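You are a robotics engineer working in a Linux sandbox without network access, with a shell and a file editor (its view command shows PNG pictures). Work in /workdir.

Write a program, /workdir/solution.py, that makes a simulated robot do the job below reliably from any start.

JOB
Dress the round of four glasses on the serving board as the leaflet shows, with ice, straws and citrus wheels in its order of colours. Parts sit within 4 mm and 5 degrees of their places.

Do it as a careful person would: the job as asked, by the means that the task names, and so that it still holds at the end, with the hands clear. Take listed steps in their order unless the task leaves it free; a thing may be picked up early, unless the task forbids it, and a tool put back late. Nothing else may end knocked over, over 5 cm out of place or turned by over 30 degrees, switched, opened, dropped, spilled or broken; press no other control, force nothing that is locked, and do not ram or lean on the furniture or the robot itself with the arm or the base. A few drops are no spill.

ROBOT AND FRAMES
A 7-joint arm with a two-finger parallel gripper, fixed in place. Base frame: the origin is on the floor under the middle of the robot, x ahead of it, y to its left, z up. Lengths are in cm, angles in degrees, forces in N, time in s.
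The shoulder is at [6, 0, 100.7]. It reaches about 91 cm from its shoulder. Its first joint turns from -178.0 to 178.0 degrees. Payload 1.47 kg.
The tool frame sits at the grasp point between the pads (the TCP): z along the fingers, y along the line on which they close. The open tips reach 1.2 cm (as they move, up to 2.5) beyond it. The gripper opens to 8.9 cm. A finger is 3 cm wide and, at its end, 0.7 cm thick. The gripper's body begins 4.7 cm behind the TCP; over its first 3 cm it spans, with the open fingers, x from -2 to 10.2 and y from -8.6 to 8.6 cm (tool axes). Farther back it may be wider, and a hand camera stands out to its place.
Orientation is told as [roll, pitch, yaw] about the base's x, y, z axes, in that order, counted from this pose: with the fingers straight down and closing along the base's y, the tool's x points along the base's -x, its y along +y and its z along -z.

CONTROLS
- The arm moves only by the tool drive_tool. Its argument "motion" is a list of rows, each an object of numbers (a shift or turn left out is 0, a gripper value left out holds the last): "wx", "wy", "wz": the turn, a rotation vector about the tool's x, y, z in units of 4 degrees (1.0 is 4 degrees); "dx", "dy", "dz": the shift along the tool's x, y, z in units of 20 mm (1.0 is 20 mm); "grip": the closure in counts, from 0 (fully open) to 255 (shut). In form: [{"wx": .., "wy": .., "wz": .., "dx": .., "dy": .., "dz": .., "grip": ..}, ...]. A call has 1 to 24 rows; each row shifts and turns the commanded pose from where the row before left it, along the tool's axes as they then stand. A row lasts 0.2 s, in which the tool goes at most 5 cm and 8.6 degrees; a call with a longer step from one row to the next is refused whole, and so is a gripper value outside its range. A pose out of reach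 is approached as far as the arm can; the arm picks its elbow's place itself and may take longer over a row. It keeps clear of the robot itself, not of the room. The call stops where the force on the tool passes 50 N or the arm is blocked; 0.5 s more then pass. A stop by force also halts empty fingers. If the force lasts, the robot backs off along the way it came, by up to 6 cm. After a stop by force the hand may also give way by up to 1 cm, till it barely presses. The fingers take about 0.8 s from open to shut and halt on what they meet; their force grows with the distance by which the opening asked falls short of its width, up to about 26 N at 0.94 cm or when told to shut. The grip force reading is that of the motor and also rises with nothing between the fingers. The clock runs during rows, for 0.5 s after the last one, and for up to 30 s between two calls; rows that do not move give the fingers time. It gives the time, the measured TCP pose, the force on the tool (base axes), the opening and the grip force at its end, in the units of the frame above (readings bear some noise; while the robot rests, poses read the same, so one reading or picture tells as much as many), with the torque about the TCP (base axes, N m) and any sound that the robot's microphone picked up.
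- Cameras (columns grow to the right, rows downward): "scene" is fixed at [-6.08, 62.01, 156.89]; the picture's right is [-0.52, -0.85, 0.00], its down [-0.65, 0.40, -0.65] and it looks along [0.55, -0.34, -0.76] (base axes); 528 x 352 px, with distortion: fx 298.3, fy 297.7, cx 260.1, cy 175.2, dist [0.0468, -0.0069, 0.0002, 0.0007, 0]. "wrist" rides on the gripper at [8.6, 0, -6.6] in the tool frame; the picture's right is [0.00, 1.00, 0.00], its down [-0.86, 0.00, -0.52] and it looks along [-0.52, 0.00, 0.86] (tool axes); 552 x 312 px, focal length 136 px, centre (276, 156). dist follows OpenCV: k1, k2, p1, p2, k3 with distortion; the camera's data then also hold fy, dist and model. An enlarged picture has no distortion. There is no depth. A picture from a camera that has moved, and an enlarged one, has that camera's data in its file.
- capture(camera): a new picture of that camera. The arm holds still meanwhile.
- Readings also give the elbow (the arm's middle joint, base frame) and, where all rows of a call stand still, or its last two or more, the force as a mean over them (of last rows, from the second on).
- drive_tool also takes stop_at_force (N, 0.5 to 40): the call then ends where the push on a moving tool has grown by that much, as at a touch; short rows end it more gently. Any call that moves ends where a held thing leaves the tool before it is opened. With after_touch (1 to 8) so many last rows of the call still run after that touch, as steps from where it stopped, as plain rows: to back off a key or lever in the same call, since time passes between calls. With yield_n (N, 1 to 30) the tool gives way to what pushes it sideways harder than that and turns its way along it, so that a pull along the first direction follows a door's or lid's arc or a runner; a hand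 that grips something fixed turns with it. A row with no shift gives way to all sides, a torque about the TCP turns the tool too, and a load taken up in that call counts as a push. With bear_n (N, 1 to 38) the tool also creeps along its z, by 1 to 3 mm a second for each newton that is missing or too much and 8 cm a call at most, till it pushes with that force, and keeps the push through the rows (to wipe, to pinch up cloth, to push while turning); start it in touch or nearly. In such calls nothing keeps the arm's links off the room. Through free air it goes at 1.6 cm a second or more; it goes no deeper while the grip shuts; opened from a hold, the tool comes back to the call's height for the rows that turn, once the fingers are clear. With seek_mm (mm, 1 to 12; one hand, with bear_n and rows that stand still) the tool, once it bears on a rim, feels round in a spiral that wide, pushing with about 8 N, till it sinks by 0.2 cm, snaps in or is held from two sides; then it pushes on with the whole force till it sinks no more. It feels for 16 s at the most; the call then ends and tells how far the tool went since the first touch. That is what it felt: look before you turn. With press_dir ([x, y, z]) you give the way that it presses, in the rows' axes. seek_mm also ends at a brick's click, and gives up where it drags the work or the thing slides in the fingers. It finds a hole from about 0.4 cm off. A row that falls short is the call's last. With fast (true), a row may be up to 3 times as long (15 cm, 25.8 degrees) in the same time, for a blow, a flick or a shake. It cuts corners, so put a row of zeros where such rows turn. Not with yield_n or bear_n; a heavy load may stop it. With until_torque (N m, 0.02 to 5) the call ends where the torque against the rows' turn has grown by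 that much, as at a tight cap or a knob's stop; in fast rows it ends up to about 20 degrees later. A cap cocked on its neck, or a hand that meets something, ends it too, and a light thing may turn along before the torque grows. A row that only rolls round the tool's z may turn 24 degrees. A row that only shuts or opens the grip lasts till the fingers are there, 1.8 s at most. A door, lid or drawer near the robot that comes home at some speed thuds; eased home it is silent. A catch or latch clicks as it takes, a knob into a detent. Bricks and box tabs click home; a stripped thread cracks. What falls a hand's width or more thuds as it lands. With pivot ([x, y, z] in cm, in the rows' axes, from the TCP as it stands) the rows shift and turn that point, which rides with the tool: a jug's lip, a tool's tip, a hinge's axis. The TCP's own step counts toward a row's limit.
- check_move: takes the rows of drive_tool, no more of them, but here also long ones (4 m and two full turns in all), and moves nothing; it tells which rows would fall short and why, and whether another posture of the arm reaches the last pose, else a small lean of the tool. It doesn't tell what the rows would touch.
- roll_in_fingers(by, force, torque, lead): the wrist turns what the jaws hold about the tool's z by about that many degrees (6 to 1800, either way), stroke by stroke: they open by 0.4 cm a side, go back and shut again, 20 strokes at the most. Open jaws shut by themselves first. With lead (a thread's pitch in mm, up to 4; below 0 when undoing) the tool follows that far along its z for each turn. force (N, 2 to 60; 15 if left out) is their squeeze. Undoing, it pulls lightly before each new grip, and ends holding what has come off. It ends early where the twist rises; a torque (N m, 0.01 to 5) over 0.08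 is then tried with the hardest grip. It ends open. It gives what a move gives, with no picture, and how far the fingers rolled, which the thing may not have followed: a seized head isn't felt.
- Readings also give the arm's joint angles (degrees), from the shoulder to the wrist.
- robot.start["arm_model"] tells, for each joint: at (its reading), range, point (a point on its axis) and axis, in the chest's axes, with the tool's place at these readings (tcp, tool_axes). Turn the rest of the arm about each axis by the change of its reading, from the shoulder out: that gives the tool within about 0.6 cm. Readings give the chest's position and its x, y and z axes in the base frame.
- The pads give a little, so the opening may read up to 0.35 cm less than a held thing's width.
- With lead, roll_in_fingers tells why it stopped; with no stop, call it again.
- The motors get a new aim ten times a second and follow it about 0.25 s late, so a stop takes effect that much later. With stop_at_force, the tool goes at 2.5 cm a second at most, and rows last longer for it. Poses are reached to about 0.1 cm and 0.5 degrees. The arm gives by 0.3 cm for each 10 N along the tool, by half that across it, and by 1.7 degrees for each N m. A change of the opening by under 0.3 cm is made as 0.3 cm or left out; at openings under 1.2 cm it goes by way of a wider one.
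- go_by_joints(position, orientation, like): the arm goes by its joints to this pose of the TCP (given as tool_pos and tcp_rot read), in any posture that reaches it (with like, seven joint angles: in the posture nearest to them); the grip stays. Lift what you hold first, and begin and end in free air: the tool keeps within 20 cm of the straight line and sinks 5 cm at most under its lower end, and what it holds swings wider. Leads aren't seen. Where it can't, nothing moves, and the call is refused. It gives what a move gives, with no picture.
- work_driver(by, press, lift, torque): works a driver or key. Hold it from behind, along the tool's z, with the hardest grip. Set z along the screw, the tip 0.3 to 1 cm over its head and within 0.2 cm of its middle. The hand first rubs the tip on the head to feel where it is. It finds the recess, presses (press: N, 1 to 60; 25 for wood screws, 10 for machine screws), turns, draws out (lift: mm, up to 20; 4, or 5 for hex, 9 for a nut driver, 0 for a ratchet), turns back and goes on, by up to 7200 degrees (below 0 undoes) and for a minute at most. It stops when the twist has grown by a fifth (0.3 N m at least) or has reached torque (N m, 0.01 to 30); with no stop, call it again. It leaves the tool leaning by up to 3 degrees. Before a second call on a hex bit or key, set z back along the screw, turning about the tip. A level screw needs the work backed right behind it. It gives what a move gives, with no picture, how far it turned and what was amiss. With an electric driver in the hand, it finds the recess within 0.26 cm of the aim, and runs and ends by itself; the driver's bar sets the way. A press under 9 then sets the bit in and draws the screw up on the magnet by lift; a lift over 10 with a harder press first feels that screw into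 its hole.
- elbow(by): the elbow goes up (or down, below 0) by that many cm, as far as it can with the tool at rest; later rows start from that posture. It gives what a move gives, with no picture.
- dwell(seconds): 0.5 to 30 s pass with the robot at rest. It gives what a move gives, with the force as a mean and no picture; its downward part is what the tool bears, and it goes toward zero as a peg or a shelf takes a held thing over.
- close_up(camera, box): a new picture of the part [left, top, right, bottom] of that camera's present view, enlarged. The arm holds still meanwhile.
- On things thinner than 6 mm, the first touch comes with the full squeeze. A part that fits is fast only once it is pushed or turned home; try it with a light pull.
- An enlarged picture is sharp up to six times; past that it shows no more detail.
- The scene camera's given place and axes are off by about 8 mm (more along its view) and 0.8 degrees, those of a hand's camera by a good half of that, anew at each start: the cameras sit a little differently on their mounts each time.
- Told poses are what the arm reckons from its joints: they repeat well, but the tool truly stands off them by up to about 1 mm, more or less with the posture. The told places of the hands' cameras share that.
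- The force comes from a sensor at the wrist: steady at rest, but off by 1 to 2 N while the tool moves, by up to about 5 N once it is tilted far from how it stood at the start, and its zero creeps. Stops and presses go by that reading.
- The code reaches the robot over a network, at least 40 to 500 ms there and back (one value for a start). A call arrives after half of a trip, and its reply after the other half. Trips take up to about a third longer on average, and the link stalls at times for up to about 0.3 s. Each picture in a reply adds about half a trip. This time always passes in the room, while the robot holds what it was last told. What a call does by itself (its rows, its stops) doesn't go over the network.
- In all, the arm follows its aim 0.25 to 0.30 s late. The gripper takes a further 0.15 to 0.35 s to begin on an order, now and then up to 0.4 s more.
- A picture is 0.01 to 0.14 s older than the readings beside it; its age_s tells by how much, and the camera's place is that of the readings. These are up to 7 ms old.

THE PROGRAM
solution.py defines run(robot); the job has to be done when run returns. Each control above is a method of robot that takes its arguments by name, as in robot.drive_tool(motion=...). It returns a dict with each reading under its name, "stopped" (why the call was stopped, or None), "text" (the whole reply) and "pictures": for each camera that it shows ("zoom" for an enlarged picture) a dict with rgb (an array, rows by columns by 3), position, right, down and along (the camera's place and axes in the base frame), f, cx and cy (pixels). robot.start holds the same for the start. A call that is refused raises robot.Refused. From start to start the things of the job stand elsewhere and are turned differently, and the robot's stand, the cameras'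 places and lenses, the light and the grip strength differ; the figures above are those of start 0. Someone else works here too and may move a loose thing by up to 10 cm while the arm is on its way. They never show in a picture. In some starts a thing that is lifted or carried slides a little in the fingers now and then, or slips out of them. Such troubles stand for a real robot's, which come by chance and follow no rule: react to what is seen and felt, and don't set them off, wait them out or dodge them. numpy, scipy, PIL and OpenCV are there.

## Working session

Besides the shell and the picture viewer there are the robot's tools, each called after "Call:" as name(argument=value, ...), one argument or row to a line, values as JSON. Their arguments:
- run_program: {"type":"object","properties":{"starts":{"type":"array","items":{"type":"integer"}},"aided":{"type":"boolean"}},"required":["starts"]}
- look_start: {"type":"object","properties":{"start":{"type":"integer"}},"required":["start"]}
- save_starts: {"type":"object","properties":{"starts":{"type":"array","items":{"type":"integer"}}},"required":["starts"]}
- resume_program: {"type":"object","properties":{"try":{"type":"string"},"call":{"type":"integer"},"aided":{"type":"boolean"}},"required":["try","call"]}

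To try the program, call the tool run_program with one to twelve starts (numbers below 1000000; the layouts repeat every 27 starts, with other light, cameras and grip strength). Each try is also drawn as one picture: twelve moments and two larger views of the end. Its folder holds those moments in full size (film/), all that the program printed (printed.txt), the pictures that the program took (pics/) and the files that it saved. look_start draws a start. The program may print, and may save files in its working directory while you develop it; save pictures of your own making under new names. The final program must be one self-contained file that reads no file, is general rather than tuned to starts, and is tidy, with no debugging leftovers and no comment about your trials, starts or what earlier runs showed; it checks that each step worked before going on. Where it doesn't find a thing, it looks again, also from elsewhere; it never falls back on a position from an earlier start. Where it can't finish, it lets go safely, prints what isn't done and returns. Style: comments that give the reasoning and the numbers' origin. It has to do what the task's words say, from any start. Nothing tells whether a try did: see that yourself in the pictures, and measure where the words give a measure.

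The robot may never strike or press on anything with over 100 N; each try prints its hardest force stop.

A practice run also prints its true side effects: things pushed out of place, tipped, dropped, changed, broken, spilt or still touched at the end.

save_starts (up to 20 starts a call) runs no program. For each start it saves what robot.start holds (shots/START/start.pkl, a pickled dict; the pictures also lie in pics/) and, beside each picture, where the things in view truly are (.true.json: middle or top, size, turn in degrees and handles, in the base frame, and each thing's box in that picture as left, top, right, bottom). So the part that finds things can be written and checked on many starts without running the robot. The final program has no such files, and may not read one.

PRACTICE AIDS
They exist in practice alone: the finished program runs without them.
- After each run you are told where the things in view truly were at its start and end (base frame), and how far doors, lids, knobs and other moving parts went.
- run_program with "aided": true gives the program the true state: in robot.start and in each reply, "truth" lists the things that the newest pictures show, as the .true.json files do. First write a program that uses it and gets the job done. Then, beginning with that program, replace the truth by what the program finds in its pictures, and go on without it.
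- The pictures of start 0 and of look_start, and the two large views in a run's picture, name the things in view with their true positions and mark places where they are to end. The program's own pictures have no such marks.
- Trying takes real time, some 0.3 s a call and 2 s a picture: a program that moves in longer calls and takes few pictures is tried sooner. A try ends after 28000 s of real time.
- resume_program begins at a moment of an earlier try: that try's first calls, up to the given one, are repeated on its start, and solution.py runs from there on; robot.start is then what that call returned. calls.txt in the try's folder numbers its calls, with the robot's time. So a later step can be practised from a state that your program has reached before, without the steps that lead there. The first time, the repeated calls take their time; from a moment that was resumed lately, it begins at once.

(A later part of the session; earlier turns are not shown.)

Call:
run_program(
  starts=[1,36,31,59,33,9,124,226],
  aided=true,
)

```text
start 1: the program ran to its end; ended at 922 s after 663 calls; force stops 0; side effects: none; picture: runs/036_start1/film.png
truly, at the start (base frame, cm): serving board middle [67.5, -3.6, 75.1], turned 95.0 degrees; collins glass middle [77.3, 19.7, 81.0], turned -146.0 degrees; long ice block middle [55.4, 12.5, 78.4], turned 80.0 degrees; cocktail straw middle [57.9, -35.9, 84.3], turned 86.0 degrees; lime wheel middle [62.3, -29.2, 78.4], turned -94.0 degrees; collins glass middle [57.9, 33.3, 81.3], turned 90.0 degrees; long ice block middle [42.7, -4.8, 78.4], turned 15.0 degrees; cocktail straw middle [45.9, -35.0, 84.3], turned 86.0 degrees; orange wheel middle [48.4, -28.2, 78.4], turned -94.0 degrees; collins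 glass middle [65.8, 21.7, 81.3], turned -21.0 degrees; long ice block middle [43.8, -21.2, 78.4], turned 117.0 degrees; cocktail straw middle [63.8, -36.3, 84.3], turned 86.0 degrees; collins glass middle [81.0, 32.6, 80.7], turned -75.0 degrees; long ice block middle [57.1, -8.8, 78.4], turned -102.0 degrees; cocktail straw middle [51.9, -35.5, 84.3], turned 86.0 degrees; lemon wheel middle [55.4, -28.7, 78.4], turned -94.0 degrees
truly, at the end (base frame, cm): serving board middle [67.5, -3.6, 75.1], turned 95.0 degrees; collins glass middle [67.1, 0.7, 81.9], turned -70.0 degrees; long ice block middle [67.0, 0.7, 80.8], turned -175.0 degrees; cocktail straw middle [66.6, -16.5, 85.9], turned 125.0 degrees; lime wheel middle [68.4, -13.7, 88.1], turned -85.0 degrees; collins glass middle [68.5, -16.3, 81.9], turned 4.0 degrees; long ice block middle [68.4, -16.3, 80.8], turned 94.0 degrees; cocktail straw middle [66.0, -7.9, 85.9], turned 128.0 degrees; orange wheel middle [67.7, -5.2, 88.1], turned -85.0 degrees; collins glass middle [67.8, -7.8, 81.9], turned 89.0 degrees; long ice block middle [67.9, -7.7, 80.8], turned 95.0 degrees; cocktail straw middle [65.2, 0.5, 85.9], turned 127.0 degrees; collins glass middle [66.4, 9.1, 81.9], turned -174.0 degrees; long ice block middle [66.4, 9.2, 80.8], turned 4.0 degrees; cocktail straw middle [64.5, 9.0, 85.9], turned 112.0 degrees; lemon wheel middle [66.3, 11.7, 88.1], turned -85.0 degrees
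The round is dressed.
calls 662 troubles 3 clock 922 real 838

start 36: the program ran to its end; ended at 1068 s after 637 calls; force stops 0; side effects: none; picture: runs/036_start36/film.png
truly, at the start (base frame, cm): serving board middle [38.2, 40.8, 75.1], turned 136.0 degrees; collins glass middle [35.7, 63.9, 80.7], turned 110.0 degrees; long ice block middle [40.0, 15.7, 78.4], turned -167.0 degrees; cocktail straw middle [62.6, 15.8, 84.3], turned 131.0 degrees; lime wheel middle [61.1, 23.7, 78.4], turned -49.0 degrees; collins glass middle [11.3, 54.5, 81.3], turned -129.0 degrees; long ice block middle [1.6, 50.3, 79.0], turned -40.0 degrees; cocktail straw middle [53.5, 8.0, 84.3], turned 131.0 degrees; orange wheel middle [50.5, 14.6, 78.4], turned -49.0 degrees; collins glass middle [8.9, 46.0, 81.3], turned -38.0 degrees; long ice block middle [24.4, 19.8, 78.4], turned 67.0 degrees; cocktail straw middle [67.2, 19.7, 84.3], turned 131.0 degrees; collins glass middle [19.9, 61.7, 81.3], turned -33.0 degrees; long ice block middle [27.3, 38.8, 78.4], turned 19.0 degrees; cocktail straw middle [58.1, 11.9, 84.3], turned 131.0 degrees; lemon wheel middle [55.8, 19.1, 78.4], turned -49.0 degrees
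truly, at the end (base frame, cm): serving board middle [38.2, 40.8, 75.1], turned 136.0 degrees; collins glass middle [28.9, 49.5, 81.9], turned 172.0 degrees; long ice block middle [41.2, 37.8, 80.8], turned 46.0 degrees; cocktail straw middle [45.9, 30.7, 85.9], turned 164.0 degrees; lime wheel middle [45.3, 33.8, 88.1], turned -44.0 degrees; collins glass middle [41.2, 37.8, 81.9], turned -127.0 degrees; long ice block middle [28.9, 49.5, 80.8], turned -43.0 degrees; cocktail straw middle [39.9, 36.6, 85.9], turned 154.0 degrees; orange wheel middle [39.4, 39.6, 88.1], turned -43.0 degrees; collins glass middle [47.3, 32.0, 81.9], turned 67.0 degrees; long ice block middle [47.2, 32.0, 80.8], turned 136.0 degrees; cocktail straw middle [33.8, 42.4, 85.9], turned 154.0 degrees; collins glass middle [35.0, 43.7, 81.9], turned -18.0 degrees; long ice block middle [35.0, 43.7, 80.8], turned 138.0 degrees; cocktail straw middle [27.6, 48.2, 85.9], turned 164.0 degrees; lemon wheel middle [27.0, 51.3, 88.1], turned -45.0 degrees
The round is dressed.
calls 637 troubles 0 clock 1068 real 894

start 31: the program ran to its end; ended at 923 s after 638 calls; force stops 0; side effects: none; picture: runs/036_start31/film.png
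truly, at the start (base frame, cm): serving board middle [43.2, 40.8, 75.1], turned -42.0 degrees; collins glass middle [12.2, 41.3, 80.7], turned 58.0 degrees; long ice block middle [51.6, 45.3, 78.4], turned 140.0 degrees; cocktail straw middle [65.7, 15.3, 84.3], turned 134.0 degrees; lime wheel middle [63.6, 23.1, 78.4], turned -46.0 degrees; collins glass middle [8.2, 54.2, 81.3], turned -152.0 degrees; long ice block middle [58.9, 38.2, 78.4], turned -120.0 degrees; cocktail straw middle [57.1, 6.9, 84.3], turned 134.0 degrees; orange wheel middle [53.6, 13.3, 78.4], turned -46.0 degrees; collins glass middle [20.6, 55.1, 81.3], turned -91.0 degrees; long ice block middle [42.1, 57.4, 78.4], turned -136.0 degrees; cocktail straw middle [69.9, 19.5, 84.3], turned 134.0 degrees; collins glass middle [35.5, 65.8, 81.1], turned -6.0 degrees; long ice block middle [35.0, 19.5, 78.4], turned 6.0 degrees; cocktail straw middle [61.4, 11.1, 84.3], turned 134.0 degrees; lemon wheel middle [58.6, 18.2, 78.4], turned -46.0 degrees
truly, at the end (base frame, cm): serving board middle [43.2, 40.8, 75.1], turned -42.0 degrees; collins glass middle [33.6, 49.2, 81.9], turned -137.0 degrees; long ice block middle [39.9, 43.5, 80.8], turned 48.0 degrees; cocktail straw middle [34.9, 50.7, 85.9], turned 156.0 degrees; lime wheel middle [35.5, 47.5, 88.1], turned 138.0 degrees; collins glass middle [40.0, 43.5, 81.9], turned 31.0 degrees; long ice block middle [46.2, 37.8, 80.8], turned 138.0 degrees; cocktail straw middle [41.2, 44.9, 85.9], turned 172.0 degrees; orange wheel middle [41.9, 41.8, 88.1], turned 138.0 degrees; collins glass middle [46.2, 38.0, 81.9], turned -163.0 degrees; long ice block middle [52.6, 32.1, 80.8], turned 139.0 degrees; cocktail straw middle [47.4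, 39.2, 85.9], turned 157.0 degrees; collins glass middle [52.6, 32.2, 81.9], turned -107.0 degrees; long ice block middle [33.6, 49.1, 80.8], turned -41.0 degrees; cocktail straw middle [53.7, 33.6, 85.9], turned -167.0 degrees; lemon wheel middle [54.4, 30.4, 88.1], turned 138.0 degrees
The round is dressed.
calls 638 troubles 1 clock 923 real 834

start 59: the program ran to its end; ended at 866 s after 600 calls; force stops 0; side effects: none; picture: runs/036_start59/film.png
truly, at the start (base frame, cm): serving board middle [50.0, -12.5, 75.1], turned -90.0 degrees; collins glass middle [59.8, -4.5, 80.7], turned 102.0 degrees; long ice block middle [27.2, -22.8, 78.4], turned -149.0 degrees; cocktail straw middle [53.6, -45.1, 84.3], turned 82.0 degrees; lime wheel middle [58.5, -38.7, 78.4], turned -98.0 degrees; collins glass middle [33.0, 25.0, 81.3], turned -44.0 degrees; long ice block middle [42.1, -20.0, 78.4], turned 163.0 degrees; cocktail straw middle [41.7, -43.5, 84.3], turned 82.0 degrees; orange wheel middle [44.6, -36.8, 78.4], turned -98.0 degrees; collins glass middle [42.4, 25.9, 81.3], turned -53.0 degrees; long ice block middle [51.3, 11.5, 79.0], turned 20.0 degrees; cocktail straw middle [59.5, -45.9, 84.3], turned 82.0 degrees; collins glass middle [26.9, 14.6, 81.1], turned 42.0 degrees; long ice block middle [41.6, -1.2, 78.4], turned 6.0 degrees; cocktail straw middle [47.6, -44.3, 84.3], turned 82.0 degrees; lemon wheel middle [51.5, -37.8, 78.4], turned -98.0 degrees
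truly, at the end (base frame, cm): serving board middle [50.0, -12.5, 75.1], turned -90.0 degrees; collins glass middle [49.9, -25.2, 81.9], turned 12.0 degrees; long ice block middle [49.9, 0.1, 80.8], turned 180.0 degrees; cocktail straw middle [51.9, 0.1, 85.9], turned 135.0 degrees; lime wheel middle [49.9, -2.4, 88.1], turned 89.0 degrees; collins glass middle [49.8, -8.3, 81.9], turned 61.0 degrees; long ice block middle [50.0, -16.7, 80.8], turned 90.0 degrees; cocktail straw middle [51.8, -8.4, 85.9], turned 127.0 degrees; orange wheel middle [49.9, -10.9, 88.1], turned 89.0 degrees; collins glass middle [49.9, -16.7, 81.9], turned 128.0 degrees; long ice block middle [49.8, -25.1, 80.8], turned -89.0 degrees; cocktail straw middle [51.8, -16.8, 85.9], turned 123.0 degrees; collins glass middle [49.9, 0.2, 81.9], turned -54.0 degrees; long ice block middle [49.8, -8.2, 80.8], turned -89.0 degrees; cocktail straw middle [51.8, -25.2, 85.9], turned 128.0 degrees; lemon wheel middle [49.9, -27.7, 88.1], turned 90.0 degrees
The round is dressed.
calls 600 troubles 0 clock 866 real 769

start 33: the program ran to its end; ended at 1074 s after 723 calls; force stops 0; side effects: none; picture: runs/036_start33/film.png
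truly, at the start (base frame, cm): serving board middle [47.4, -8.3, 75.1], turned -86.0 degrees; collins glass middle [36.3, 30.9, 81.3], turned -59.0 degrees; long ice block middle [50.2, 15.9, 79.0], turned -44.0 degrees; cocktail straw middle [52.2, -42.9, 84.3], turned 82.0 degrees; lime wheel middle [57.2, -36.5, 78.4], turned -98.0 degrees; collins glass middle [46.5, 28.8, 81.3], turned -138.0 degrees; long ice block middle [59.0, -12.0, 78.4], turned 84.0 degrees; cocktail straw middle [40.3, -41.2, 84.3], turned 82.0 degrees; orange wheel middle [43.3, -34.5, 78.4], turned -98.0 degrees; collins glass middle [60.3, 6.6, 80.7], turned -167.0 degrees; long ice block middle [33.4, -34.2, 78.4], turned 15.0 degrees; cocktail straw middle [58.2, -43.7, 84.3], turned 82.0 degrees; collins glass middle [59.0, 17.4, 81.3], turned 168.0 degrees; long ice block middle [27.4, 15.3, 75.4], turned -109.0 degrees; cocktail straw middle [46.3, -42.0, 84.3], turned 82.0 degrees; lemon wheel middle [50.2, -35.5, 78.4], turned -98.0 degrees
truly, at the end (base frame, cm): serving board middle [47.4, -8.3, 75.1], turned -86.0 degrees; collins glass middle [46.5, 4.4, 81.9], turned -130.0 degrees; long ice block middle [47.1, -4.0, 80.8], turned -175.0 degrees; cocktail straw middle [48.5, 4.6, 85.9], turned 137.0 degrees; lime wheel middle [46.6, 1.9, 88.1], turned 93.0 degrees; collins glass middle [47.2, -4.1, 81.9], turned 45.0 degrees; long ice block middle [47.7, -12.6, 80.8], turned 4.0 degrees; cocktail straw middle [49.1, -4.0, 85.9], turned 141.0 degrees; orange wheel middle [47.4, -6.7, 88.1], turned 94.0 degrees; collins glass middle [47.9, -12.7, 81.9], turned 152.0 degrees; long ice block middle [46.4, 4.4, 80.8], turned 4.0 degrees; cocktail straw middle [49.8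, -12.5, 85.9], turned -163.0 degrees; collins glass middle [48.4, -21.1, 81.9], turned 112.0 degrees; long ice block middle [48.4, -21.1, 80.8], turned 3.0 degrees; cocktail straw middle [50.5, -21.0, 85.9], turned 123.0 degrees; lemon wheel middle [48.7, -23.7, 88.1], turned 95.0 degrees
The round is dressed.
calls 722 troubles 0 clock 1074 real 958

start 9: the program ran to its end; ended at 986 s after 651 calls; force stops 0; side effects: none; picture: runs/036_start9/film.png
truly, at the start (base frame, cm): serving board middle [38.2, 40.8, 75.1], turned 136.0 degrees; collins glass middle [35.7, 63.9, 80.7], turned 110.0 degrees; long ice block middle [40.0, 15.7, 78.4], turned -167.0 degrees; cocktail straw middle [62.6, 15.8, 84.3], turned 131.0 degrees; lime wheel middle [61.1, 23.7, 78.4], turned -49.0 degrees; collins glass middle [11.3, 54.5, 81.3], turned -129.0 degrees; long ice block middle [1.6, 50.3, 79.0], turned -40.0 degrees; cocktail straw middle [53.5, 8.0, 84.3], turned 131.0 degrees; orange wheel middle [50.5, 14.6, 78.4], turned -49.0 degrees; collins glass middle [8.9, 46.0, 81.3], turned -38.0 degrees; long ice block middle [24.4, 19.8, 78.4], turned 67.0 degrees; cocktail straw middle [67.2, 19.7, 84.3], turned 131.0 degrees; collins glass middle [19.9, 61.7, 81.3], turned -33.0 degrees; long ice block middle [27.3, 38.8, 78.4], turned 19.0 degrees; cocktail straw middle [58.1, 11.9, 84.3], turned 131.0 degrees; lemon wheel middle [55.8, 19.1, 78.4], turned -49.0 degrees
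truly, at the end (base frame, cm): serving board middle [38.2, 40.8, 75.1], turned 136.0 degrees; collins glass middle [29.0, 49.7, 81.9], turned 171.0 degrees; long ice block middle [41.1, 37.9, 80.8], turned -43.0 degrees; cocktail straw middle [45.9, 30.6, 85.9], turned 154.0 degrees; lime wheel middle [45.3, 33.8, 88.1], turned -45.0 degrees; collins glass middle [41.1, 37.8, 81.9], turned -127.0 degrees; long ice block middle [29.0, 49.7, 80.8], turned -44.0 degrees; cocktail straw middle [39.8, 36.6, 85.9], turned 171.0 degrees; orange wheel middle [39.3, 39.7, 88.1], turned -44.0 degrees; collins glass middle [47.2, 31.9, 81.9], turned 67.0 degrees; long ice block middle [47.1, 31.9, 80.8], turned 135.0 degrees; cocktail straw middle [33.6, 42.4, 85.9], turned 129.0 degrees; collins glass middle [35.0, 43.8, 81.9], turned -18.0 degrees; long ice block middle [35.1, 43.7, 80.8], turned 136.0 degrees; cocktail straw middle [27.6, 48.2, 85.9], turned 154.0 degrees; lemon wheel middle [27.2, 51.6, 88.1], turned -44.0 degrees
The round is dressed.
calls 651 troubles 0 clock 986 real 866

start 124: the program ran to its end; ended at 1032 s after 716 calls; force stops 0; side effects: none; picture: runs/036_start124/film.png
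truly, at the start (base frame, cm): serving board middle [34.5, 40.2, 75.1], turned -43.0 degrees; collins glass middle [3.6, 38.0, 80.7], turned 108.0 degrees; long ice block middle [0.5, 69.6, 75.4], turned -139.0 degrees; cocktail straw middle [66.7, 22.0, 84.3], turned 134.0 degrees; lime wheel middle [64.7, 29.9, 78.4], turned -46.0 degrees; collins glass middle [22.8, 72.2, 80.7], turned 126.0 degrees; long ice block middle [46.4, 5.6, 78.4], turned -77.0 degrees; cocktail straw middle [58.0, 13.8, 84.3], turned 134.0 degrees; orange wheel middle [54.6, 20.2, 78.4], turned -46.0 degrees; collins glass middle [16.3, 64.6, 81.3], turned 160.0 degrees; long ice block middle [41.0, 55.4, 78.4], turned -48.0 degrees; cocktail straw middle [71.0, 26.2, 84.3], turned 134.0 degrees; collins glass middle [35.0, 67.7, 80.7], turned -138.0 degrees; long ice block middle [46.0, 49.5, 78.4], turned -36.0 degrees; cocktail straw middle [62.3, 17.9, 84.3], turned 134.0 degrees; lemon wheel middle [59.7, 25.0, 78.4], turned -46.0 degrees
truly, at the end (base frame, cm): serving board middle [34.5, 40.2, 75.1], turned -43.0 degrees; collins glass middle [25.2, 48.9, 81.9], turned -101.0 degrees; long ice block middle [43.8, 31.3, 80.8], turned 47.0 degrees; cocktail straw middle [26.5, 50.2, 85.9], turned 155.0 degrees; lime wheel middle [27.1, 47.1, 88.1], turned 137.0 degrees; collins glass middle [43.8, 31.4, 81.9], turned 8.0 degrees; long ice block middle [25.2, 48.8, 80.8], turned -133.0 degrees; cocktail straw middle [32.7, 44.3, 85.9], turned 171.0 degrees; orange wheel middle [33.3, 41.2, 88.1], turned 137.0 degrees; collins glass middle [31.4, 42.9, 81.9], turned 11.0 degrees; long ice block middle [37.6, 37.2, 80.8], turned -133.0 degrees; cocktail straw middle [38.8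, 38.6, 85.9], turned 155.0 degrees; collins glass middle [37.6, 37.2, 81.9], turned 119.0 degrees; long ice block middle [31.5, 43.0, 80.8], turned -134.0 degrees; cocktail straw middle [45.1, 32.8, 85.9], turned 155.0 degrees; lemon wheel middle [45.7, 29.6, 88.1], turned 139.0 degrees
The round is dressed.
calls 715 troubles 1 clock 1032 real 909

start 226: the program ran to its end; ended at 966 s after 629 calls; force stops 0; side effects: none; picture: runs/036_start226/film.png
truly, at the start (base frame, cm): serving board middle [54.8, 30.0, 75.1], turned -45.0 degrees; collins glass middle [33.7, 58.8, 81.3], turned -93.0 degrees; long ice block middle [20.3, 38.0, 79.0], turned 142.0 degrees; cocktail straw middle [77.6, 9.2, 84.3], turned 136.0 degrees; lime wheel middle [75.4, 16.9, 78.4], turned -44.0 degrees; collins glass middle [24.6, 53.2, 81.3], turned -72.0 degrees; long ice block middle [58.7, 15.0, 78.4], turned -152.0 degrees; cocktail straw middle [69.2, 0.6, 84.3], turned 136.0 degrees; orange wheel middle [65.6, 6.9, 78.4], turned -44.0 degrees; collins glass middle [54.2, 44.5, 80.7], turned -171.0 degrees; long ice block middle [42.8, 29.2, 78.4], turned -16.0 degrees; cocktail straw middle [81.8, 13.5, 84.3], turned 136.0 degrees; collins glass middle [16.3, 46.1, 81.3], turned 62.0 degrees; long ice block middle [45.0, 9.3, 78.4], turned 149.0 degrees; cocktail straw middle [73.4, 4.9, 84.3], turned 136.0 degrees; lemon wheel middle [70.5, 11.9, 78.4], turned -44.0 degrees
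truly, at the end (base frame, cm): serving board middle [54.8, 30.0, 75.1], turned -45.0 degrees; collins glass middle [57.8, 26.9, 81.9], turned 117.0 degrees; long ice block middle [51.7, 32.8, 80.8], turned 44.0 degrees; cocktail straw middle [47.3, 40.4, 85.9], turned 174.0 degrees; lime wheel middle [47.6, 37.2, 88.1], turned 134.0 degrees; collins glass middle [51.7, 33.0, 81.9], turned 124.0 degrees; long ice block middle [63.7, 20.8, 80.8], turned 135.0 degrees; cocktail straw middle [53.1, 34.3, 85.9], turned -171.0 degrees; orange wheel middle [53.6, 31.1, 88.1], turned 136.0 degrees; collins glass middle [63.8, 21.0, 81.9], turned 70.0 degrees; long ice block middle [57.7, 26.9, 80.8], turned -136.0 degrees; cocktail straw middle [59.3, 28.2, 85.9], turned 170.0 degrees; collins glass middle [45.8, 39.0, 81.9], turned -118.0 degrees; long ice block middle [45.8, 39.0, 80.8], turned 134.0 degrees; cocktail straw middle [65.3, 22.3, 85.9], turned 178.0 degrees; lemon wheel middle [65.7, 19.1, 88.1], turned 135.0 degrees
The round is dressed.
calls 629 troubles 1 clock 966 real 843
```

```bash
cd /workdir && cat ev.py; python ev.py 036; python ev2.py 036; grep -h -E "TROUBLE|SAID|STOP" runs/036_*/log.txt | cut -c1-200; for d in runs/036_*; do echo $d $(grep -c WRONG $d/log.txt) $(grep -o "WRONG [a-z]*" $d/log.txt | sort | uniq -c | tr '\n' ' '); done
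```

```text
"""python ev.py RUN (aided: last truth in data.pkl)  |  python ev.py < pasted 'truly, at the end' lines"""
import sys,re,glob,pickle,numpy as np
def judge(tag,T):
    b=[t for t in T if 'board' in t[0]][0]; a=np.radians(b[2]); R=np.array([[np.cos(a),-np.sin(a),0],[np.sin(a),np.cos(a),0],[0,0,1]])
    out=[]; bad=0
    for key,off,z,per in (('glass',(0,0),81.95,0),('ice',(0,-.1),80.8,90),('straw',(0,1.95),85.9,0),('wheel',(2.6,0),88.1,180)):
        L=[t for t in T if key in t[0]]; es=[]; ys=[]; idx=[]
        for n,p,y in L:
            q=(np.array(p)-[*b[1][:2],0])@R; i=int(np.clip(round((q[0]-off[0]+12.75)/8.5),0,3)); idx.append(i)
            es.append(np.linalg.norm(q-[i*8.5-12.75+off[0],off[1],z]))
            if per: ys.append(abs((y-b[2]+per/2)%per-per/2))
        want={'wheel':[0,1,3]}.get(key,[0,1,2,3]); ok=(sorted(idx) if key in('glass','ice') else idx)==want
        bad+=(not ok) or max(es)>.4 or max(ys+[0])>5
        out.append('%s %s%s%s'%(key,' '.join('%.2f'%e for e in es),' yaw %d'%max(ys) if ys else '','' if ok else ' ORDER %s'%idx))
    print(tag,'BAD' if bad else 'ok ',' | '.join(out))
if len(sys.argv)>1:
    for r in sorted(glob.glob(f'runs/{sys.argv[1]}*/data.pkl')):
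        D=pickle.load(open(r,'rb')); judge(r.split('/')[1],[(t['name'],t['centre'],t['yaw']) for t in D['views'][-1]['truth']])
else:
    for k,l in enumerate(sys.stdin):
        T=[(n,[float(x) for x in p.split(',')],float(y)) for n,p,y in re.findall(r'([a-z ]+?)(?: middle)? \[([^\]]+)\],? (?:turned )?(-?[\d.]+)',l)]
        if T: judge(l.split()[0],T)
036_start1 ok  glass 0.09 0.12 0.09 0.05 | ice 0.24 0.31 0.14 0.13 yaw 1 | straw 0.07 0.13 0.04 0.09 | wheel 0.02 0.07 0.14 yaw 0
036_start124 ok  glass 0.06 0.12 0.20 0.11 | ice 0.14 0.10 0.07 0.18 yaw 1 | straw 0.12 0.23 0.19 0.14 | wheel 0.03 0.13 0.13 yaw 2
036_start226 ok  glass 0.11 0.11 0.05 0.05 | ice 0.14 0.12 0.04 0.10 yaw 1 | straw 0.14 0.11 0.21 0.12 | wheel 0.03 0.07 0.06 yaw 1
036_start31 ok  glass 0.19 0.16 0.17 0.11 | ice 0.10 0.12 0.09 0.17 yaw 1 | straw 0.15 0.24 0.33 0.30 | wheel 0.18 0.13 0.24 yaw 0
036_start33 ok  glass 0.05 0.12 0.26 0.15 | ice 0.12 0.12 0.02 0.22 yaw 1 | straw 0.06 0.09 0.19 0.29 | wheel 0.12 0.12 0.25 yaw 1
036_start36 ok  glass 0.21 0.09 0.10 0.16 | ice 0.17 0.30 0.24 0.25 yaw 2 | straw 0.20 0.16 0.05 0.09 | wheel 0.21 0.06 0.23 yaw 1
036_start59 ok  glass 0.12 0.21 0.12 0.12 | ice 0.15 0.11 0.18 0.11 yaw 1 | straw 0.16 0.21 0.16 0.16 | wheel 0.11 0.11 0.18 yaw 1
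036_start9 ok  glass 0.07 0.17 0.18 0.16 | ice 0.23 0.10 0.36 0.17 yaw 1 | straw 0.13 0.19 0.19 0.09 | wheel 0.21 0.10 0.14 yaw 1
036_start1 board err [-0.06 -0.02] glass (0.01 0.01) (0.04 0.03) (0.07 0.06) (-0.00 0.09) max 0.27
036_start124 board err [0.09 0.07] glass (0.02 0.02) (0.14 -0.14) (0.06 -0.08) (0.05 -0.09) max 0.23
036_start226 board err [-0.05  0.01] glass (0.02 -0.01) (-0.06 -0.07) (0.06 -0.07) (-0.02 0.01) max 0.21
036_start31 board err [-0.06 -0.08] glass (-0.01 -0.13) (0.06 -0.12) (-0.15 -0.09) (-0.01 -0.15) max 0.35
036_start33 board err [-0.05  0.1 ] glass (0.02 0.08) (0.05 0.12) (0.18 0.16) (0.09 0.02) max 0.24
036_start36 board err [0.01 0.13] glass (0.09 0.04) (0.01 0.09) (0.07 0.12) (-0.02 0.17) max 0.27
036_start59 board err [-0.04 -0.06] glass (0.05 -0.09) (0.05 -0.20) (-0.05 -0.10) (-0.05 -0.11) max 0.21
036_start9 board err [0.2 0.1] glass (0.09 0.11) (0.08 0.13) (0.14 0.08) (0.05 0.03) max 0.32
glass                32 mean [ 0.04 -0.  ] sd [0.06 0.1 ] top [0.17 0.2  0.2  0.24]
glass rel            32 mean [0. 0.] sd [0. 0.] top [0. 0. 0. 0.]
ice b                32 mean [0.05 0.07] sd [0.07 0.13] top [0.27 0.27 0.27 0.32]
ice b rel            32 mean [0.01 0.07] sd [0.07 0.08] top [0.2  0.2  0.2  0.24]
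cocktail straw       32 mean [ 0.06 -0.05] sd [0.08 0.13] top [0.23 0.23 0.35 0.35]
cocktail straw rel   32 mean [ 0.03 -0.05] sd [0.07 0.09] top [0.21 0.21 0.21 0.27]
wheel                24 mean [ 0.03 -0.03] sd [0.08 0.1 ] top [0.19 0.19 0.22 0.3 ]
wheel rel            24 mean [-0.   -0.02] sd [0.05 0.07] top [0.11 0.12 0.14 0.15]
[528 p134 750s] TROUBLE in serve the straw met the rim or the ice
[528 p134 750s] SAID Glass 4: the straw met the rim or the ice.
[529 p134 752s] SAID While backing off: the arm fell short of its goal.
[542 p137 770s] TROUBLE in serve the straw met the rim or the ice
[542 p137 770s] SAID Glass 4: the straw met the rim or the ice.
[247 p71 382s] TROUBLE in ice_is_right the glass has shifted in its recess
[247 p71 382s] SAID Glass 1: the glass has shifted in its recess.
[231 p70 363s] TROUBLE in ice_is_right the glass has shifted in its recess
[231 p70 363s] SAID Glass 2: the glass has shifted in its recess.
[274 p81 412s] TROUBLE in ice_is_right the glass has shifted in its recess
[274 p81 412s] SAID Glass 3: the glass has shifted in its recess.
runs/036_start1 9 2 WRONG glass 6 WRONG ice 1 WRONG straw
runs/036_start124 12 7 WRONG glass 4 WRONG ice 1 WRONG straw
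runs/036_start226 9 5 WRONG glass 3 WRONG ice 1 WRONG straw
runs/036_start31 8 3 WRONG glass 3 WRONG ice 2 WRONG straw
runs/036_start33 14 5 WRONG glass 6 WRONG ice 3 WRONG straw
runs/036_start36 11 5 WRONG glass 6 WRONG ice
runs/036_start59 9 6 WRONG glass 3 WRONG ice
runs/036_start9 11 6 WRONG glass 4 WRONG ice 1 WRONG straw
```

```bash
cd /workdir && cat src/h_find.py; cat ev2.py
```

```text
# ---------------------------------------------------------------------------------------------
# Finding the things
# ---------------------------------------------------------------------------------------------
# Scores above which a spotted part is surely one, and below which it surely is none.
SURE = {"glass": 0.21, "ice": 0.58, "straw": 0.5, "wheel": 0.45}
HOPELESS = {"glass": 0.1, "ice": 0.35, "straw": 0.3, "wheel": 0.25}
THREE_SIDES = (-60, 60, 180)     # two views can't tell the height of what lies in line with them
STAND_STRAW_TOP, STAND_WHEEL = 19.8, 4.4    # heights over the table in the garnish stand
PARTS = ([("glass", None), ("ice", None)] + [("straw", colour) for colour in STRAW_INKS]
         + [("wheel", colour) for colour in WHEEL_INKS if colour])


class Hopeless(Trouble):
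    """A part has been looked for all over the table, in vain."""


def is_sure(thing):
    return thing.score > SURE[thing.kind]


def number(kind, colour):
    """How many such parts there are."""
    return 4 if kind in ("glass", "ice") and colour is None else 1


def refit(views, thing, spread, reach):
    """Fit a thing anew; `spread` has three shifts and three turns.  Returns pose and support."""
    if thing.kind == "glass":
        pose, support = (fit_lying_glass if thing.lying else fit_glass)(views, thing.pose, spread[:5], reach)
    elif thing.kind == "ice":
        pose, support = fit_ice(views, thing.pose, spread, reach)
    elif thing.kind == "straw":
        pose, support = fit_straw(views, thing.pose, thing.colour, spread[:5], reach)
    else:
        pose, support = fit_wheel(views, thing.pose, thing.colour, [*spread[:4], spread[5]], reach)
    return pose, mean_support(support)


class Finder:
    """Fills the room with the board, the leaflet and the loose parts, and measures them."""

    def __init__(self, arm):
        self.arm, self.room = arm, arm.room
        self.board = None
        self.leads = {part: [] for part in PARTS}   # what may be a part, besides those in the room
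        self.mistakes = []      # what was taken for a part, but wasn't there on a closer look
        self.sweeps = 0
        self.first_views = []   # of the table, before anything was touched

    def sweep(self, middle, span=65):
        """Overlapping pictures of all that is in reach; each sweep looks from other places."""
        arm, table, views = self.arm, self.room.table, []
        shift = (0.0, 0.5, 0.25)[self.sweeps % 3]
        self.sweeps += 1
        for camera_r, point_r, step, way in (58, 70, 19, 1), (35, 38, 30, -1):
            for angle in np.arange(-span + shift * step, span + 1, step)[::way]:
                out = heading(middle + angle)
                views.append(arm.look(at_height(arm.shoulder + point_r * out, table + 8), 21,
                                      at_height(arm.shoulder + camera_r * out, table + 47)))
        return views

    def find_board(self):
        """Find the board, calibrate the camera on it, and see which side has the brass plate."""
        arm, top = self.arm, TABLE_GUESS + BOARD[2]
        everywhere = around(arm.shoulder, 85)
        score, board = spot_board([View(arm.robot.start["pictures"]["scene"])], everywhere, top)
        # The arm starts with its camera turned inwards and its last joint near the limit.
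        out = arm.outward(board.p if score > 0.4 else arm.pose.p)
        arm.slide(arm.pose.lifted_to(top + 36))
        arm.travel(Pose(at_height(arm.shoulder + 42 * heading(out), top + 36), tool_axes(out, 0)))
        if score <= 0.4:
            scene = View(arm.call("capture", camera="scene")["pictures"]["scene"])
            score, board = spot_board([scene], everywhere, top)
        if score <= 0.4:
            score, board = spot_board(self.sweep(0, 130), everywhere, top)
        if score <= 0.4:
            raise Trouble("the serving board was not found")
        if board.R[:, 1] @ (board.p - arm.shoulder) < 0:
            board = upright(board.p, board.yaw + 180)
        for _ in range(3):
            # Seen with the hand turned in different ways, the board tells the camera's error from its own.
            views = [arm.look(board.p, 15, board([x, y, 36]), board.yaw + 90 + twist)
                     for x, y, twist in ((-22, -6, -60), (-12, -2, -75), (0, -16, 0), (0, 0, 0), (0, 13, 0),
                                         (12, -2, 75), (22, -6, 60))]
            board = respot_board(views, board)
            board, mount, support = fit_board(views, board, arm.mount, (20, 14, 10, 7, 4, 2, 2))
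            if mean_support(support) > 0.55 and np.nanmin(support) > 0.3:
                break
        else:
            raise Trouble("the serving board could not be measured")
        arm.mount = mount
        for view in views:
            view.camera = view.told.nudged(arm.mount)
        self.room.table = board.p[2] - BOARD[2]
        self.ahead = board      # the board's frame with y away from the robot
        self.table_top = Area(board, (-62, 55), (-42, 42))
        sides = [board, upright(board.p, board.yaw + 180)]
        for attempt in range(3):
            contrasts = [plate_contrast(views, side) for side in sides]
            if max(contrasts) > max(0.05, 2 * min(contrasts)):
                break
            views = [arm.look(side([0, -BOARD[1] / 2, -1]), 7, side([6 * attempt - 6, -20, 36])) for side in sides]
        self.board = self.room.add("board", sides[int(np.argmax(contrasts))])

    def board_stands(self, view):
        """Whether this picture shows the board where it is known to be."""
        pose, _, support = fit_board([view], self.board.pose, reaches=(8, 4, 2, 2))
        return mean_support(support) > 0.28 and apart(pose.p, self.board.pose.p) < 0.4

    def follow_board(self):
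        """Measure the board anew, in case someone has moved it, and with it all that it carries."""
        old = self.board.pose
        views = self.arm.look_round(old.p, 24, self.room.table + 48, 10)
        pose, support = best_fit(fit_board(views, guess)[::2] for guess in (old, respot_board(views, old)))
        if mean_support(support) > 0.25 and apart(pose.p, old.p) > 0.25:
            for thing in self.room.things:
                if thing.served or thing is self.board:
                    thing.pose = pose @ old.inverse() @ thing.pose

    def survey(self):
        """Look over the table for the first time: the leaflet, and all the parts."""
        views, leaflet = [], None
        for _ in range(3):
            views += self.sweep(self.arm.outward(self.ahead.p) + 8)
            if leaflet is None:
                score, page = find_leaflet(views, Area(self.ahead, (-45, 45), (5, 50)), self.room.table)
                leaflet = self.room.add("leaflet", page) if score > 0.45 else None
            self.take_stock(views, self.table_top, PARTS)
            if leaflet and all(sum(map(is_sure, self.room.loose(*part))) == number(*part) for part in PARTS):
                break
        if leaflet is None:
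            raise Trouble("the leaflet was not found")
        self.room.headroom, self.first_views = GLASS_H + MAT + 2, views
        return leaflet

    def read(self, leaflet):
        """The colours of straws and wheels, in the leaflet's order."""
        readings, panel = [], leaflet.pose([-2, 9, 0])
        for aside, up in (0, 22), (8, 26), (-8, 26):
            camera = panel + leaflet.pose.R[:, 0] * aside + 14 * leaflet.pose.axis * [1, 1, 0] + up * UP
            view = self.arm.look(panel, 6, camera)
            readings.append(read_leaflet(view, leaflet.pose))
            if readings[-1][0] < 35:
                break
        else:
            print("The leaflet's colours were hard to tell; going by the clearest picture.")
        return min(readings, key=lambda reading: reading[0])[1:]

    def spot(self, views, area, kind, colour, floor):
        """Scores and poses of such parts as they are laid out, on a surface of this height."""
        if kind == "glass":
            return spot_glasses(views, area, floor)
        if kind == "ice":
            return spot_ice(views, area, floor)
        if kind == "straw":
            return [spot_straw(views, area, colour, floor + STAND_STRAW_TOP)]
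        return [spot_wheel(views, area, colour, floor + STAND_WHEEL)]

    def spot_fallen(self, views, area, kind, colour):
        """Scores and poses of such parts as a fall may leave them."""
        table = self.room.table
        if kind == "straw":
            return [spot_fallen_straw(views, area, colour, table)]
        if kind == "wheel":
            return []
        found = [(score, pose) for score, pose in self.spot(views, area, kind, colour, table + BOARD[2] - MAT / 2)
                 if self.board.distance(at_height(pose.p, table + 1)) < 1]
        if kind == "glass":
            found += [(self.newness(pose, support), pose)
                      for support, pose in spot_lying_glasses(views, area, table)]
        return found

    def newness(self, pose, support):
        """A lying glass's score.  The steel rack looks much like one, but was there from the start."""
        before = showing(self.first_views, pose(-UP * GLASS_H / 2))
        return (support - (overall(fit_lying_glass(before, pose, [0.1] * 5, 3)[1]) if before else 0.3)) / 2

    def take_stock(self, views, area, parts):
        """Spot these parts in the area, and put the likeliest into the room."""
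        for kind, colour in parts:
            found = [(*entry, False) for entry in self.spot(views, area, kind, colour, self.room.table)]
            if self.first_views:
                found += [(*entry, True) for entry in self.spot_fallen(views, area, kind, colour)]
            leads = [lead for lead in self.room.loose(kind, colour) + self.leads[kind, colour]
                     if is_sure(lead) or not area.holds(lead.middle)]
            self.restock(kind, colour, leads + [Thing(kind, pose, colour, score, fallen)
                                                for score, pose, fallen in found if score > HOPELESS[kind]])

    def restock(self, kind, colour, leads):
        """Take the best leads for true, until the room has as many such parts as there must be."""
        room, self.leads[kind, colour] = self.room, []
        room.things = [thing for thing in room.things if thing not in room.loose(kind, colour)]
        for lead in sorted(leads, key=lambda lead: -lead.score):
            # What misled before gets one more chance, if it now looks right.
            misled = sum(old.kind == kind and apart(old.middle, lead.middle) < 2 for old in self.mistakes)
            if misled > is_sure(lead) or not self.has_room(lead):
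                continue
            known = sum((thing.kind, thing.colour) == (kind, colour) for thing in room.things)
            (room.things if known < number(kind, colour) else self.leads[kind, colour]).append(lead)

    def has_room(self, lead):
        """No two things share a place, and only what has fallen can be on the board."""
        if lead.lying or lead.fallen:
            return all(thing.distance(lead.middle) > 0 and (thing.kind != lead.kind or thing.colour
                                                            or apart(thing.middle, lead.middle) > 2.5)
                       for thing in self.room.things)
        return self.board.distance(at_height(lead.middle, self.room.table + 1)) > 0 and all(
            thing.distance(lead.middle) > 1 and apart(thing.middle, lead.middle) > 2.5
            for thing in self.room.things)

    def locate(self, kind, colour):
        """A loose part of this kind, freshly measured.  One that is gone is looked for round about."""
        arm, swept = self.arm, 0
        for _ in range(10):
            known = self.room.loose(kind, colour)
            if not known and swept == 2:
                break
            if not known or (not any(map(is_sure, known)) and not swept):
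                swept += 1
                self.take_stock(self.sweep(arm.outward(self.ahead.p) + 8), self.table_top, [(kind, colour)])
                continue
            thing = min(known, key=lambda thing: (not is_sure(thing), thing.lying,
                                                  apart(thing.middle, arm.shoulder)))
            if self.measure(thing):
                return thing
            self.mistakes.append(thing)
            self.search_round(thing)
        raise Hopeless(f"no {Thing(kind, Pose(UP), colour)} was found")

    def search_round(self, thing):
        """Look for a part that isn't where it was: moved by up to 10 cm, or fallen and rolled farther."""
        views = self.arm.look_round(thing.middle, 20, self.room.table + 44, 11, 0, THREE_SIDES)
        thing.score = 0.0
        self.take_stock(views, around(thing.middle, 22), [(thing.kind, thing.colour)])

    def measure(self, thing):
        """Measure a loose part from close by.  Tells whether it is there."""
        arm, table = self.arm, self.room.table
        if thing.kind == "glass" and thing.lying:
            views = arm.look_round(thing.middle, 9, table + 32, 9, 0, THREE_SIDES)
            pose, support = refit(views, thing, [1, 1, 1, 8, 8, 0], 20)
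            pose, support = rim_first(views, pose), support * (self.newness(pose, support) > 0.15)
        elif thing.kind == "straw" and thing.fallen:
            views = arm.look_round(thing.middle, 11, thing.middle[2] + 30, 10, 0, THREE_SIDES)
            support, pose = spot_fallen_straw(views, around(thing.middle, 11), thing.colour, table)
        elif thing.kind == "glass":
            views = arm.look_round(thing.pose.p, 5.5, table + 33, 7, 2)
            pose, support = refit(views, thing, [3, 3, 1, 15, 15, 0], 24)
            # A glass stands upright, or leans by 7 degrees or more with its foot on the mat's edge.
            if pose.tilt < 4:
                pose = upright(pose.p)
        elif thing.kind == "ice":
            views = arm.look_round(thing.middle if thing.lying else thing.pose.p, 6 if thing.lying else 4.5,
                                   table + 31, 6, 3)
            spread = [0.3, 1, 1, 15, 0.1, 0.1] if thing.lying else [1, 1, 0.3, 0.1, 0.1, 15]
            guesses = [thing.pose.nudged([0, 0, 0, 0, 0, angle]) for angle in (0, -30, 30)]
            pose, support = best_fit(verify_ice(views, guess, spread, 12)
                                     for guess in guesses[:1 if thing.lying else 3])
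            support = mean_support(support)
        elif thing.kind == "straw":
            views = arm.look_round(thing.pose([0, 0, -3]), 6, table + 39, 7, 7)
            pose, support = refit(views, thing, [1, 1, 0.5, 2, 2, 0], 14)
        else:
            views = arm.look_round(thing.pose.p, 4.5, table + 30, 5, 2)
            pose, support = refit(views, thing, [1, 1, 0.2, 1, 0, 15], 12)
        if support > 0.5:
            thing.pose, thing.score = pose, 1.0
        return support > 0.5
import sys,re,glob,pickle,numpy as np,collections
S=collections.defaultdict(list)
for r in sorted(sum([glob.glob(f'runs/{a}*/data.pkl') for a in sys.argv[1:]],[])):
    if '034_start17' in r: continue
    D=pickle.load(open(r,'rb')); T=D['views'][-1]['truth']; log=open(r.replace('data.pkl','log.txt')).read()
    m=re.search(r'\] board (\S+) (\S+) (\S+) (\S+)',log); a=np.radians(float(m[4])); b=[t for t in T if 'board' in t['name']][0]
    R=np.array([[np.cos(a),-np.sin(a)],[np.sin(a),np.cos(a)]]); E={}
    for key,off in (('glass',(0,0)),('ice b',(0,-.1)),('cocktail straw',(0,1.95)),('wheel',(2.6,0))):
        for t in T:
            if key in t['name']:
                q=(np.array(t['centre'][:2])-b['centre'][:2])@R; i=int(np.clip(round((q[0]-off[0]+12.75)/8.5),0,3)); E[key,i]=q-[i*8.5-12.75+off[0],off[1]]
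    for (k,i),e in E.items(): S[k].append(e); S[k+' rel'].append(e-E['glass',i])
    print(r.split('/')[1],'board err',np.round((np.array([float(m[1]),float(m[2])])-b['centre'][:2])@R,2),'glass',' '.join('(%.2f %.2f)'%tuple(E['glass',i]) for i in range(4)),'max %.2f'%max(np.hypot(*e) for e in E.values()))
for k,v in S.items(): v=np.array(v); print(k.ljust(20),len(v),'mean',v.mean(0).round(2),'sd',v.std(0).round(2),'top',np.sort(np.hypot(*v.T))[-4:].round(2))
```

```bash
cd /workdir && sed -n 110,375p src/b_see.py
```

```text
    """Points on the sides of a rectangle in the xy plane, and their outward directions."""
    points, outs = [], []
    for k in range(4):
        out, along = heading(90.0 * k), heading(90.0 * k + 90)
        depth, span = (length, width) if k % 2 == 0 else (width, length)
        offsets = np.linspace(-1, 1, int(span / step) + 1) * (span / 2 - inset)
        points.append(out * depth / 2 + offsets[:, None] * along)
        outs.append(np.tile(out, (len(offsets), 1)))
    return np.vstack(points), np.vstack(outs)


def edge_field(views, grid, channel):
    """Mean direction in which a channel rises, for edges that lie at the grid's height.

    Only the direction counts, so that a faint outline of the right shape beats a glaring edge.
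    """
    rise, count = np.zeros((2,) + grid.shape[:2], np.float32), 0
    for view in views:
        uv = view.project(grid)
        seen = view.inside(uv) & view.clear(uv)
        slopes = np.gradient(cv2.GaussianBlur(sample(view.map(channel), uv), (0, 0), 1.0))
        rise += slopes[::-1] / (np.hypot(*slopes) + 0.015) * seen
        count = count + seen
    return rise / (np.maximum(count, 1) + 0.3).astype(np.float32)


def match_outline(field, cell, points, rises, yaws):
    """For each cell, how well the field rises as given at the outline's points; and at what yaw."""
    half = int(np.linalg.norm(points, axis=1).max() / cell) + 2
    scores = []
    for yaw in yaws:
        axes = turn(UP * yaw)
        cols, rows = (np.round(points @ axes.T / cell).astype(int) + half).T[:2]
        scores.append(0)
        for k in range(2):
            kernel = np.zeros((2 * half + 1,) * 2, np.float32)
            np.add.at(kernel, (rows, cols), (rises @ axes.T)[:, k] / len(points))
            scores[-1] += cv2.filter2D(field[k], -1, kernel, borderType=cv2.BORDER_CONSTANT)
    return np.max(scores, 0), yaws[np.argmax(scores, 0)]


def across(view, points, tangents, outs, camera=None):
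    """Pixels of outline points and the picture's unit normals there, pointing outwards."""
    uv = view.project(points, camera)
    along = unit(view.project(points + 0.01 * tangents, camera) - uv)
    normal = along[..., ::-1] * [1, -1]
    outward = view.project(points + 0.01 * outs, camera) - uv
    return uv, normal * np.where((normal * outward).sum(-1, keepdims=True) < 0, -1, 1)


def cylinder_outline(view, end, axis, radius, length, along):
    """Silhouette of a cylinder that runs from `end` against `axis`.

    Returns pixels, normals, a mask and the points.  The two sides are sampled at the distances
    `along` from the end; the points of both end circles follow.
    """
    sight = view.camera.p - end
    level = sight - (sight @ axis) * axis
    toward, sine = unit(level), min(radius / max(np.linalg.norm(level), 1e-6), 1.0)
    aside = np.cross(axis, toward)
    grazing = [sine * toward + k * np.sqrt(1 - sine ** 2) * aside for k in (-1, 1)]
    points = [end - along[:, None] * axis + radius * out for out in grazing]
    outs = [np.tile(out, (len(along), 1)) for out in grazing]
    tangents = [np.tile(axis, (2 * len(along), 1))]
    use = [np.full(2 * len(along), sine < 0.5)]
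    ring = circle(1.0, 16 if radius < 1 else 48)[0] @ [toward, aside, axis]
    for middle, face in (end, axis), (end - length * axis, -axis):
        rim = middle + radius * ring
        face_seen = (view.camera.p - middle) @ face > 0
        use.append((ring @ toward > sine) != face_seen)
        points.append(rim)
        outs.append(ring + face)
        tangents.append(np.cross(axis, ring))
    uv, normal = across(view, np.vstack(points), np.vstack(tangents), np.vstack(outs))
    return uv, normal, np.concatenate(use), np.vstack(points)


PROFILE_STEP = 0.5  # pixels between the samples of a profile across an outline
POINT_WEIGHT = 0.5  # neighbouring points err alike, so each counts as good to 1.4 pixels only


def blur_along(profiles, sigma):
    sigma /= PROFILE_STEP
    return cv2.GaussianBlur(profiles, (2 * int(3 * sigma) + 1, 1), sigma)


def slope(profiles, sigma=0.7):
    """Change of a profile from 1 pixel inside to 1 pixel outside."""
    smooth = blur_along(profiles, sigma)
    return np.roll(smooth, -2, 1) - np.roll(smooth, 2, 1)


def icy_edge(view, uv):
    """Response to an edge with ice or glass on its inner side, where it is brighter and bluer."""
    return -slope(sample(view.map("icy"), uv))


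def ridge(profiles, width):
    """How much a line of this width (pixels) outshines both of its sides."""
    smooth = blur_along(profiles, max(0.5, width / 4))
    k = int(round((0.6 * width + 1.0) / PROFILE_STEP))
    over_left, over_right = smooth - np.roll(smooth, k, 1), smooth - np.roll(smooth, -k, 1)
    return 0.75 * np.minimum(over_left, over_right) + 0.25 * np.maximum(over_left, over_right)


def band(profiles, width):
    """A profile's mean over a band of this width (pixels), less that of 2 pixels on either side."""
    half = width / PROFILE_STEP / 2
    x = np.abs(np.arange(-int(half) - 5, int(half) + 6))
    inner = np.clip(half + 0.5 - x, 0, 1)
    outer = np.clip(half + 4.5 - x, 0, 1) - inner
    return cv2.filter2D(profiles, -1, np.float32([inner / inner.sum() - outer / outer.sum()]))


def unlike(colours, colour, brightness=0.3):
    """Distance between logarithmic colours, in which brightness counts for less than hue."""
    gap = colours - colour
    mean = gap.mean(-1, keepdims=True)
    return np.sqrt(((gap - mean) ** 2).sum(-1) + brightness * mean[..., 0] ** 2).astype(np.float32)


def strongest(view, uv, normal, reach, respond, floor):
    """How far along each normal, within `reach` pixels, the response peaks; and a weight for it."""
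    pad = 18
    offsets = np.arange(-np.ceil(reach) - pad, np.ceil(reach) + pad + 0.1, PROFILE_STEP)
    response = respond(view, uv[:, None] + offsets[None, :, None] * normal[:, None])
    # Saturating the response keeps one glaring edge from beating the nearer, right one.
    liked = np.tanh(response / (4 * floor)) * (1 - 0.4 * (offsets / reach) ** 2)
    is_peak = (response >= np.roll(response, 1, 1)) & (response >= np.roll(response, -1, 1))
    liked[~is_peak | (np.abs(offsets) > reach)] = -1
    best = np.clip(liked.argmax(1), 1, len(offsets) - 2)
    rows = np.arange(len(uv))
    left, mid, right = (response[rows, best + k] for k in (-1, 0, 1))
    bend = np.minimum(left - 2 * mid + right, -1e-9)
    shift = offsets[best] + PROFILE_STEP * np.clip(0.5 * (left - right) / bend, -1, 1)
    weight = np.clip(mid / floor - 0.5, 0, 1) * (liked[rows, best] > 0)
    return shift, weight


def fit_outline(views, outline, spread, reaches, respond, floor, slack=0.001):
    """Fit the parameters x of a model, starting from zero, to its edges in several pictures.

    outline(x, view) gives pixels and normals of the model's edge points, and a mask of those to be
    used.  `spread` is how large each parameter may plausibly be, `reaches` the search range in
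    pixels for each round.  Each picture may slide by about `slack` pixels, which keeps the arm's
    own error out of a part's tilt.  Returns x and, for each view, the share of the points in the
    picture that lie on an edge (nan where hardly any are in it).
    """
    size = len(spread)
    spread = np.r_[spread, [slack] * 2 * len(views)]
    x = np.zeros(len(spread))
    for reach in reaches:
        misses, weights, slopes, used = [], [], [], []
        for i, view in enumerate(views):
            slide = slice(size + 2 * i, size + 2 * i + 2)
            uv, normal, use = outline(x[:size], view)
            change = np.zeros((len(uv), len(x)))
            for k, step in enumerate(np.eye(size) * 1e-3):
                change[:, k] = ((outline(x[:size] + step, view)[0] - uv) * normal).sum(1) / 1e-3
            change[:, slide] = normal
            uv = uv + x[slide]
            use = use & view.inside(uv) & view.clear(uv)
            miss, weight = strongest(view, uv, normal, reach, respond, floor)
            misses.append(miss)
            weights.append(weight * use)
            slopes.append(change)
            used.append(use)
        # Least squares in which points far from the consensus lose their say (Cauchy weights).
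        change, miss, step = np.vstack(slopes), np.concatenate(misses), np.zeros(len(x))
        for tolerance in np.geomspace(reach, max(0.5, reach / 5), 8):
            weight = np.concatenate(weights) / (1 + ((miss - change @ step) / tolerance) ** 2)
            weighted = change.T * weight * POINT_WEIGHT
            step = np.linalg.solve(weighted @ change + np.diag(spread ** -2.0),
                                   weighted @ miss - x / spread ** 2)
        x += step
    support = [np.sum((np.abs(miss - change @ step) < 1.2) * weight) / use.sum()
               if use.sum() >= 8 else np.nan
               for miss, change, weight, use in zip(misses, slopes, weights, used)]
    return x[:size], np.array(support)


def narrowing(first, last):
    """Search ranges that shrink to 0.6 of their size from round to round."""
    return list(np.geomspace(first, last, int(np.log(last / first) / np.log(0.6)) + 2))


def slack(views):
    return 1.0 if len(views) > 1 else 0.001


def overall(support):
    """Support over all views that show a thing; a single view counts for less than several."""
    return float(np.nansum(support) / (np.sum(support >= 0) + 0.3))


def showing(views, point):
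    return [view for view in views if view.inside(view.project(point))]


def mean_support(support):
    return 0.0 if np.isnan(support).all() else float(np.nanmean(support))


def best_fit(fits):
    """Of several pairs (pose, support), the one with the most support."""
    return max(fits, key=lambda fit: mean_support(fit[1]))


# ---------------------------------------------------------------------------------------------
# The board, and the camera's calibration on it
# ---------------------------------------------------------------------------------------------
def spot_board(views, area, z):
    """Score and rough pose of the board's top: four dark discs in a row."""
    cell = 0.35
    grid = area.grid(cell, z)
    points, outs, is_side = board_edges()
    score, yaw = match_outline(edge_field(views, grid, "light"), cell, points[~is_side],
                               outs[~is_side], np.arange(0, 180, 3.0))
    row, col, value = peaks(score, 1, 1)[0]
    return value, upright(grid[row, col], area.frame.yaw + yaw[row, col])


def respot_board(views, near):
    """Rough pose of a board that is near this pose, and about the same way round."""
    board = spot_board(views, around(near.p, 32), near.p[2])[1]
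    return upright(board.p, near.yaw + wrap(board.yaw - near.yaw, 180))


def recess_x(index):
    return PITCH * (index - 1.5)


def board_edges():
    ring, ring_out = circle(RECESS_R, 32)
    sides, sides_out = rectangle(BOARD[0], BOARD[1], 0.6, 0.6)
    # The brass plate, 6 cm long, spoils the middle of a long side.
    clear = (np.abs(sides[:, 0]) > 3.5)
    points = np.vstack([ring + [recess_x(i), 0, 0] for i in range(4)] + [sides[clear]])
    outs = np.vstack([ring_out] * 4 + [sides_out[clear]])
    return points, outs, np.arange(len(points)) >= 4 * len(ring)


def fit_board(views, board, mount=None, reaches=(12, 7, 4, 2, 2)):
    """Pose of the board's top; with `mount` given, also the camera's mounting error.

    The recesses are darker than the top, and the top is darker than the table.  Of the outer edges
    only those count that hide their side face, as the side's lower edge would mislead.
    """
    points, outs, is_side = board_edges()

    def pose_of(x):
        return upright(board.p + x[:3], board.yaw + x[3])

    def outline(x, view):
        pose = pose_of(x)
        camera = view.camera if mount is None else view.told.nudged(mount + x[4:])
        world, out = pose(points), outs @ pose.R.T
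        facing = ((camera.p - world) * out).sum(1)
        uv, normal = across(view, world, np.cross(UP, out), out, camera)
        return uv, normal, ~is_side | (facing < 1.0)

    def respond(view, uv):
        return slope(sample(view.map("light"), uv))

    # The mounting is told to be off by about 5 mm and half a degree.
    spread = [9, 9, 0.002, 30] if mount is None else [9, 9, 3, 30] + [1.0] * 6
```

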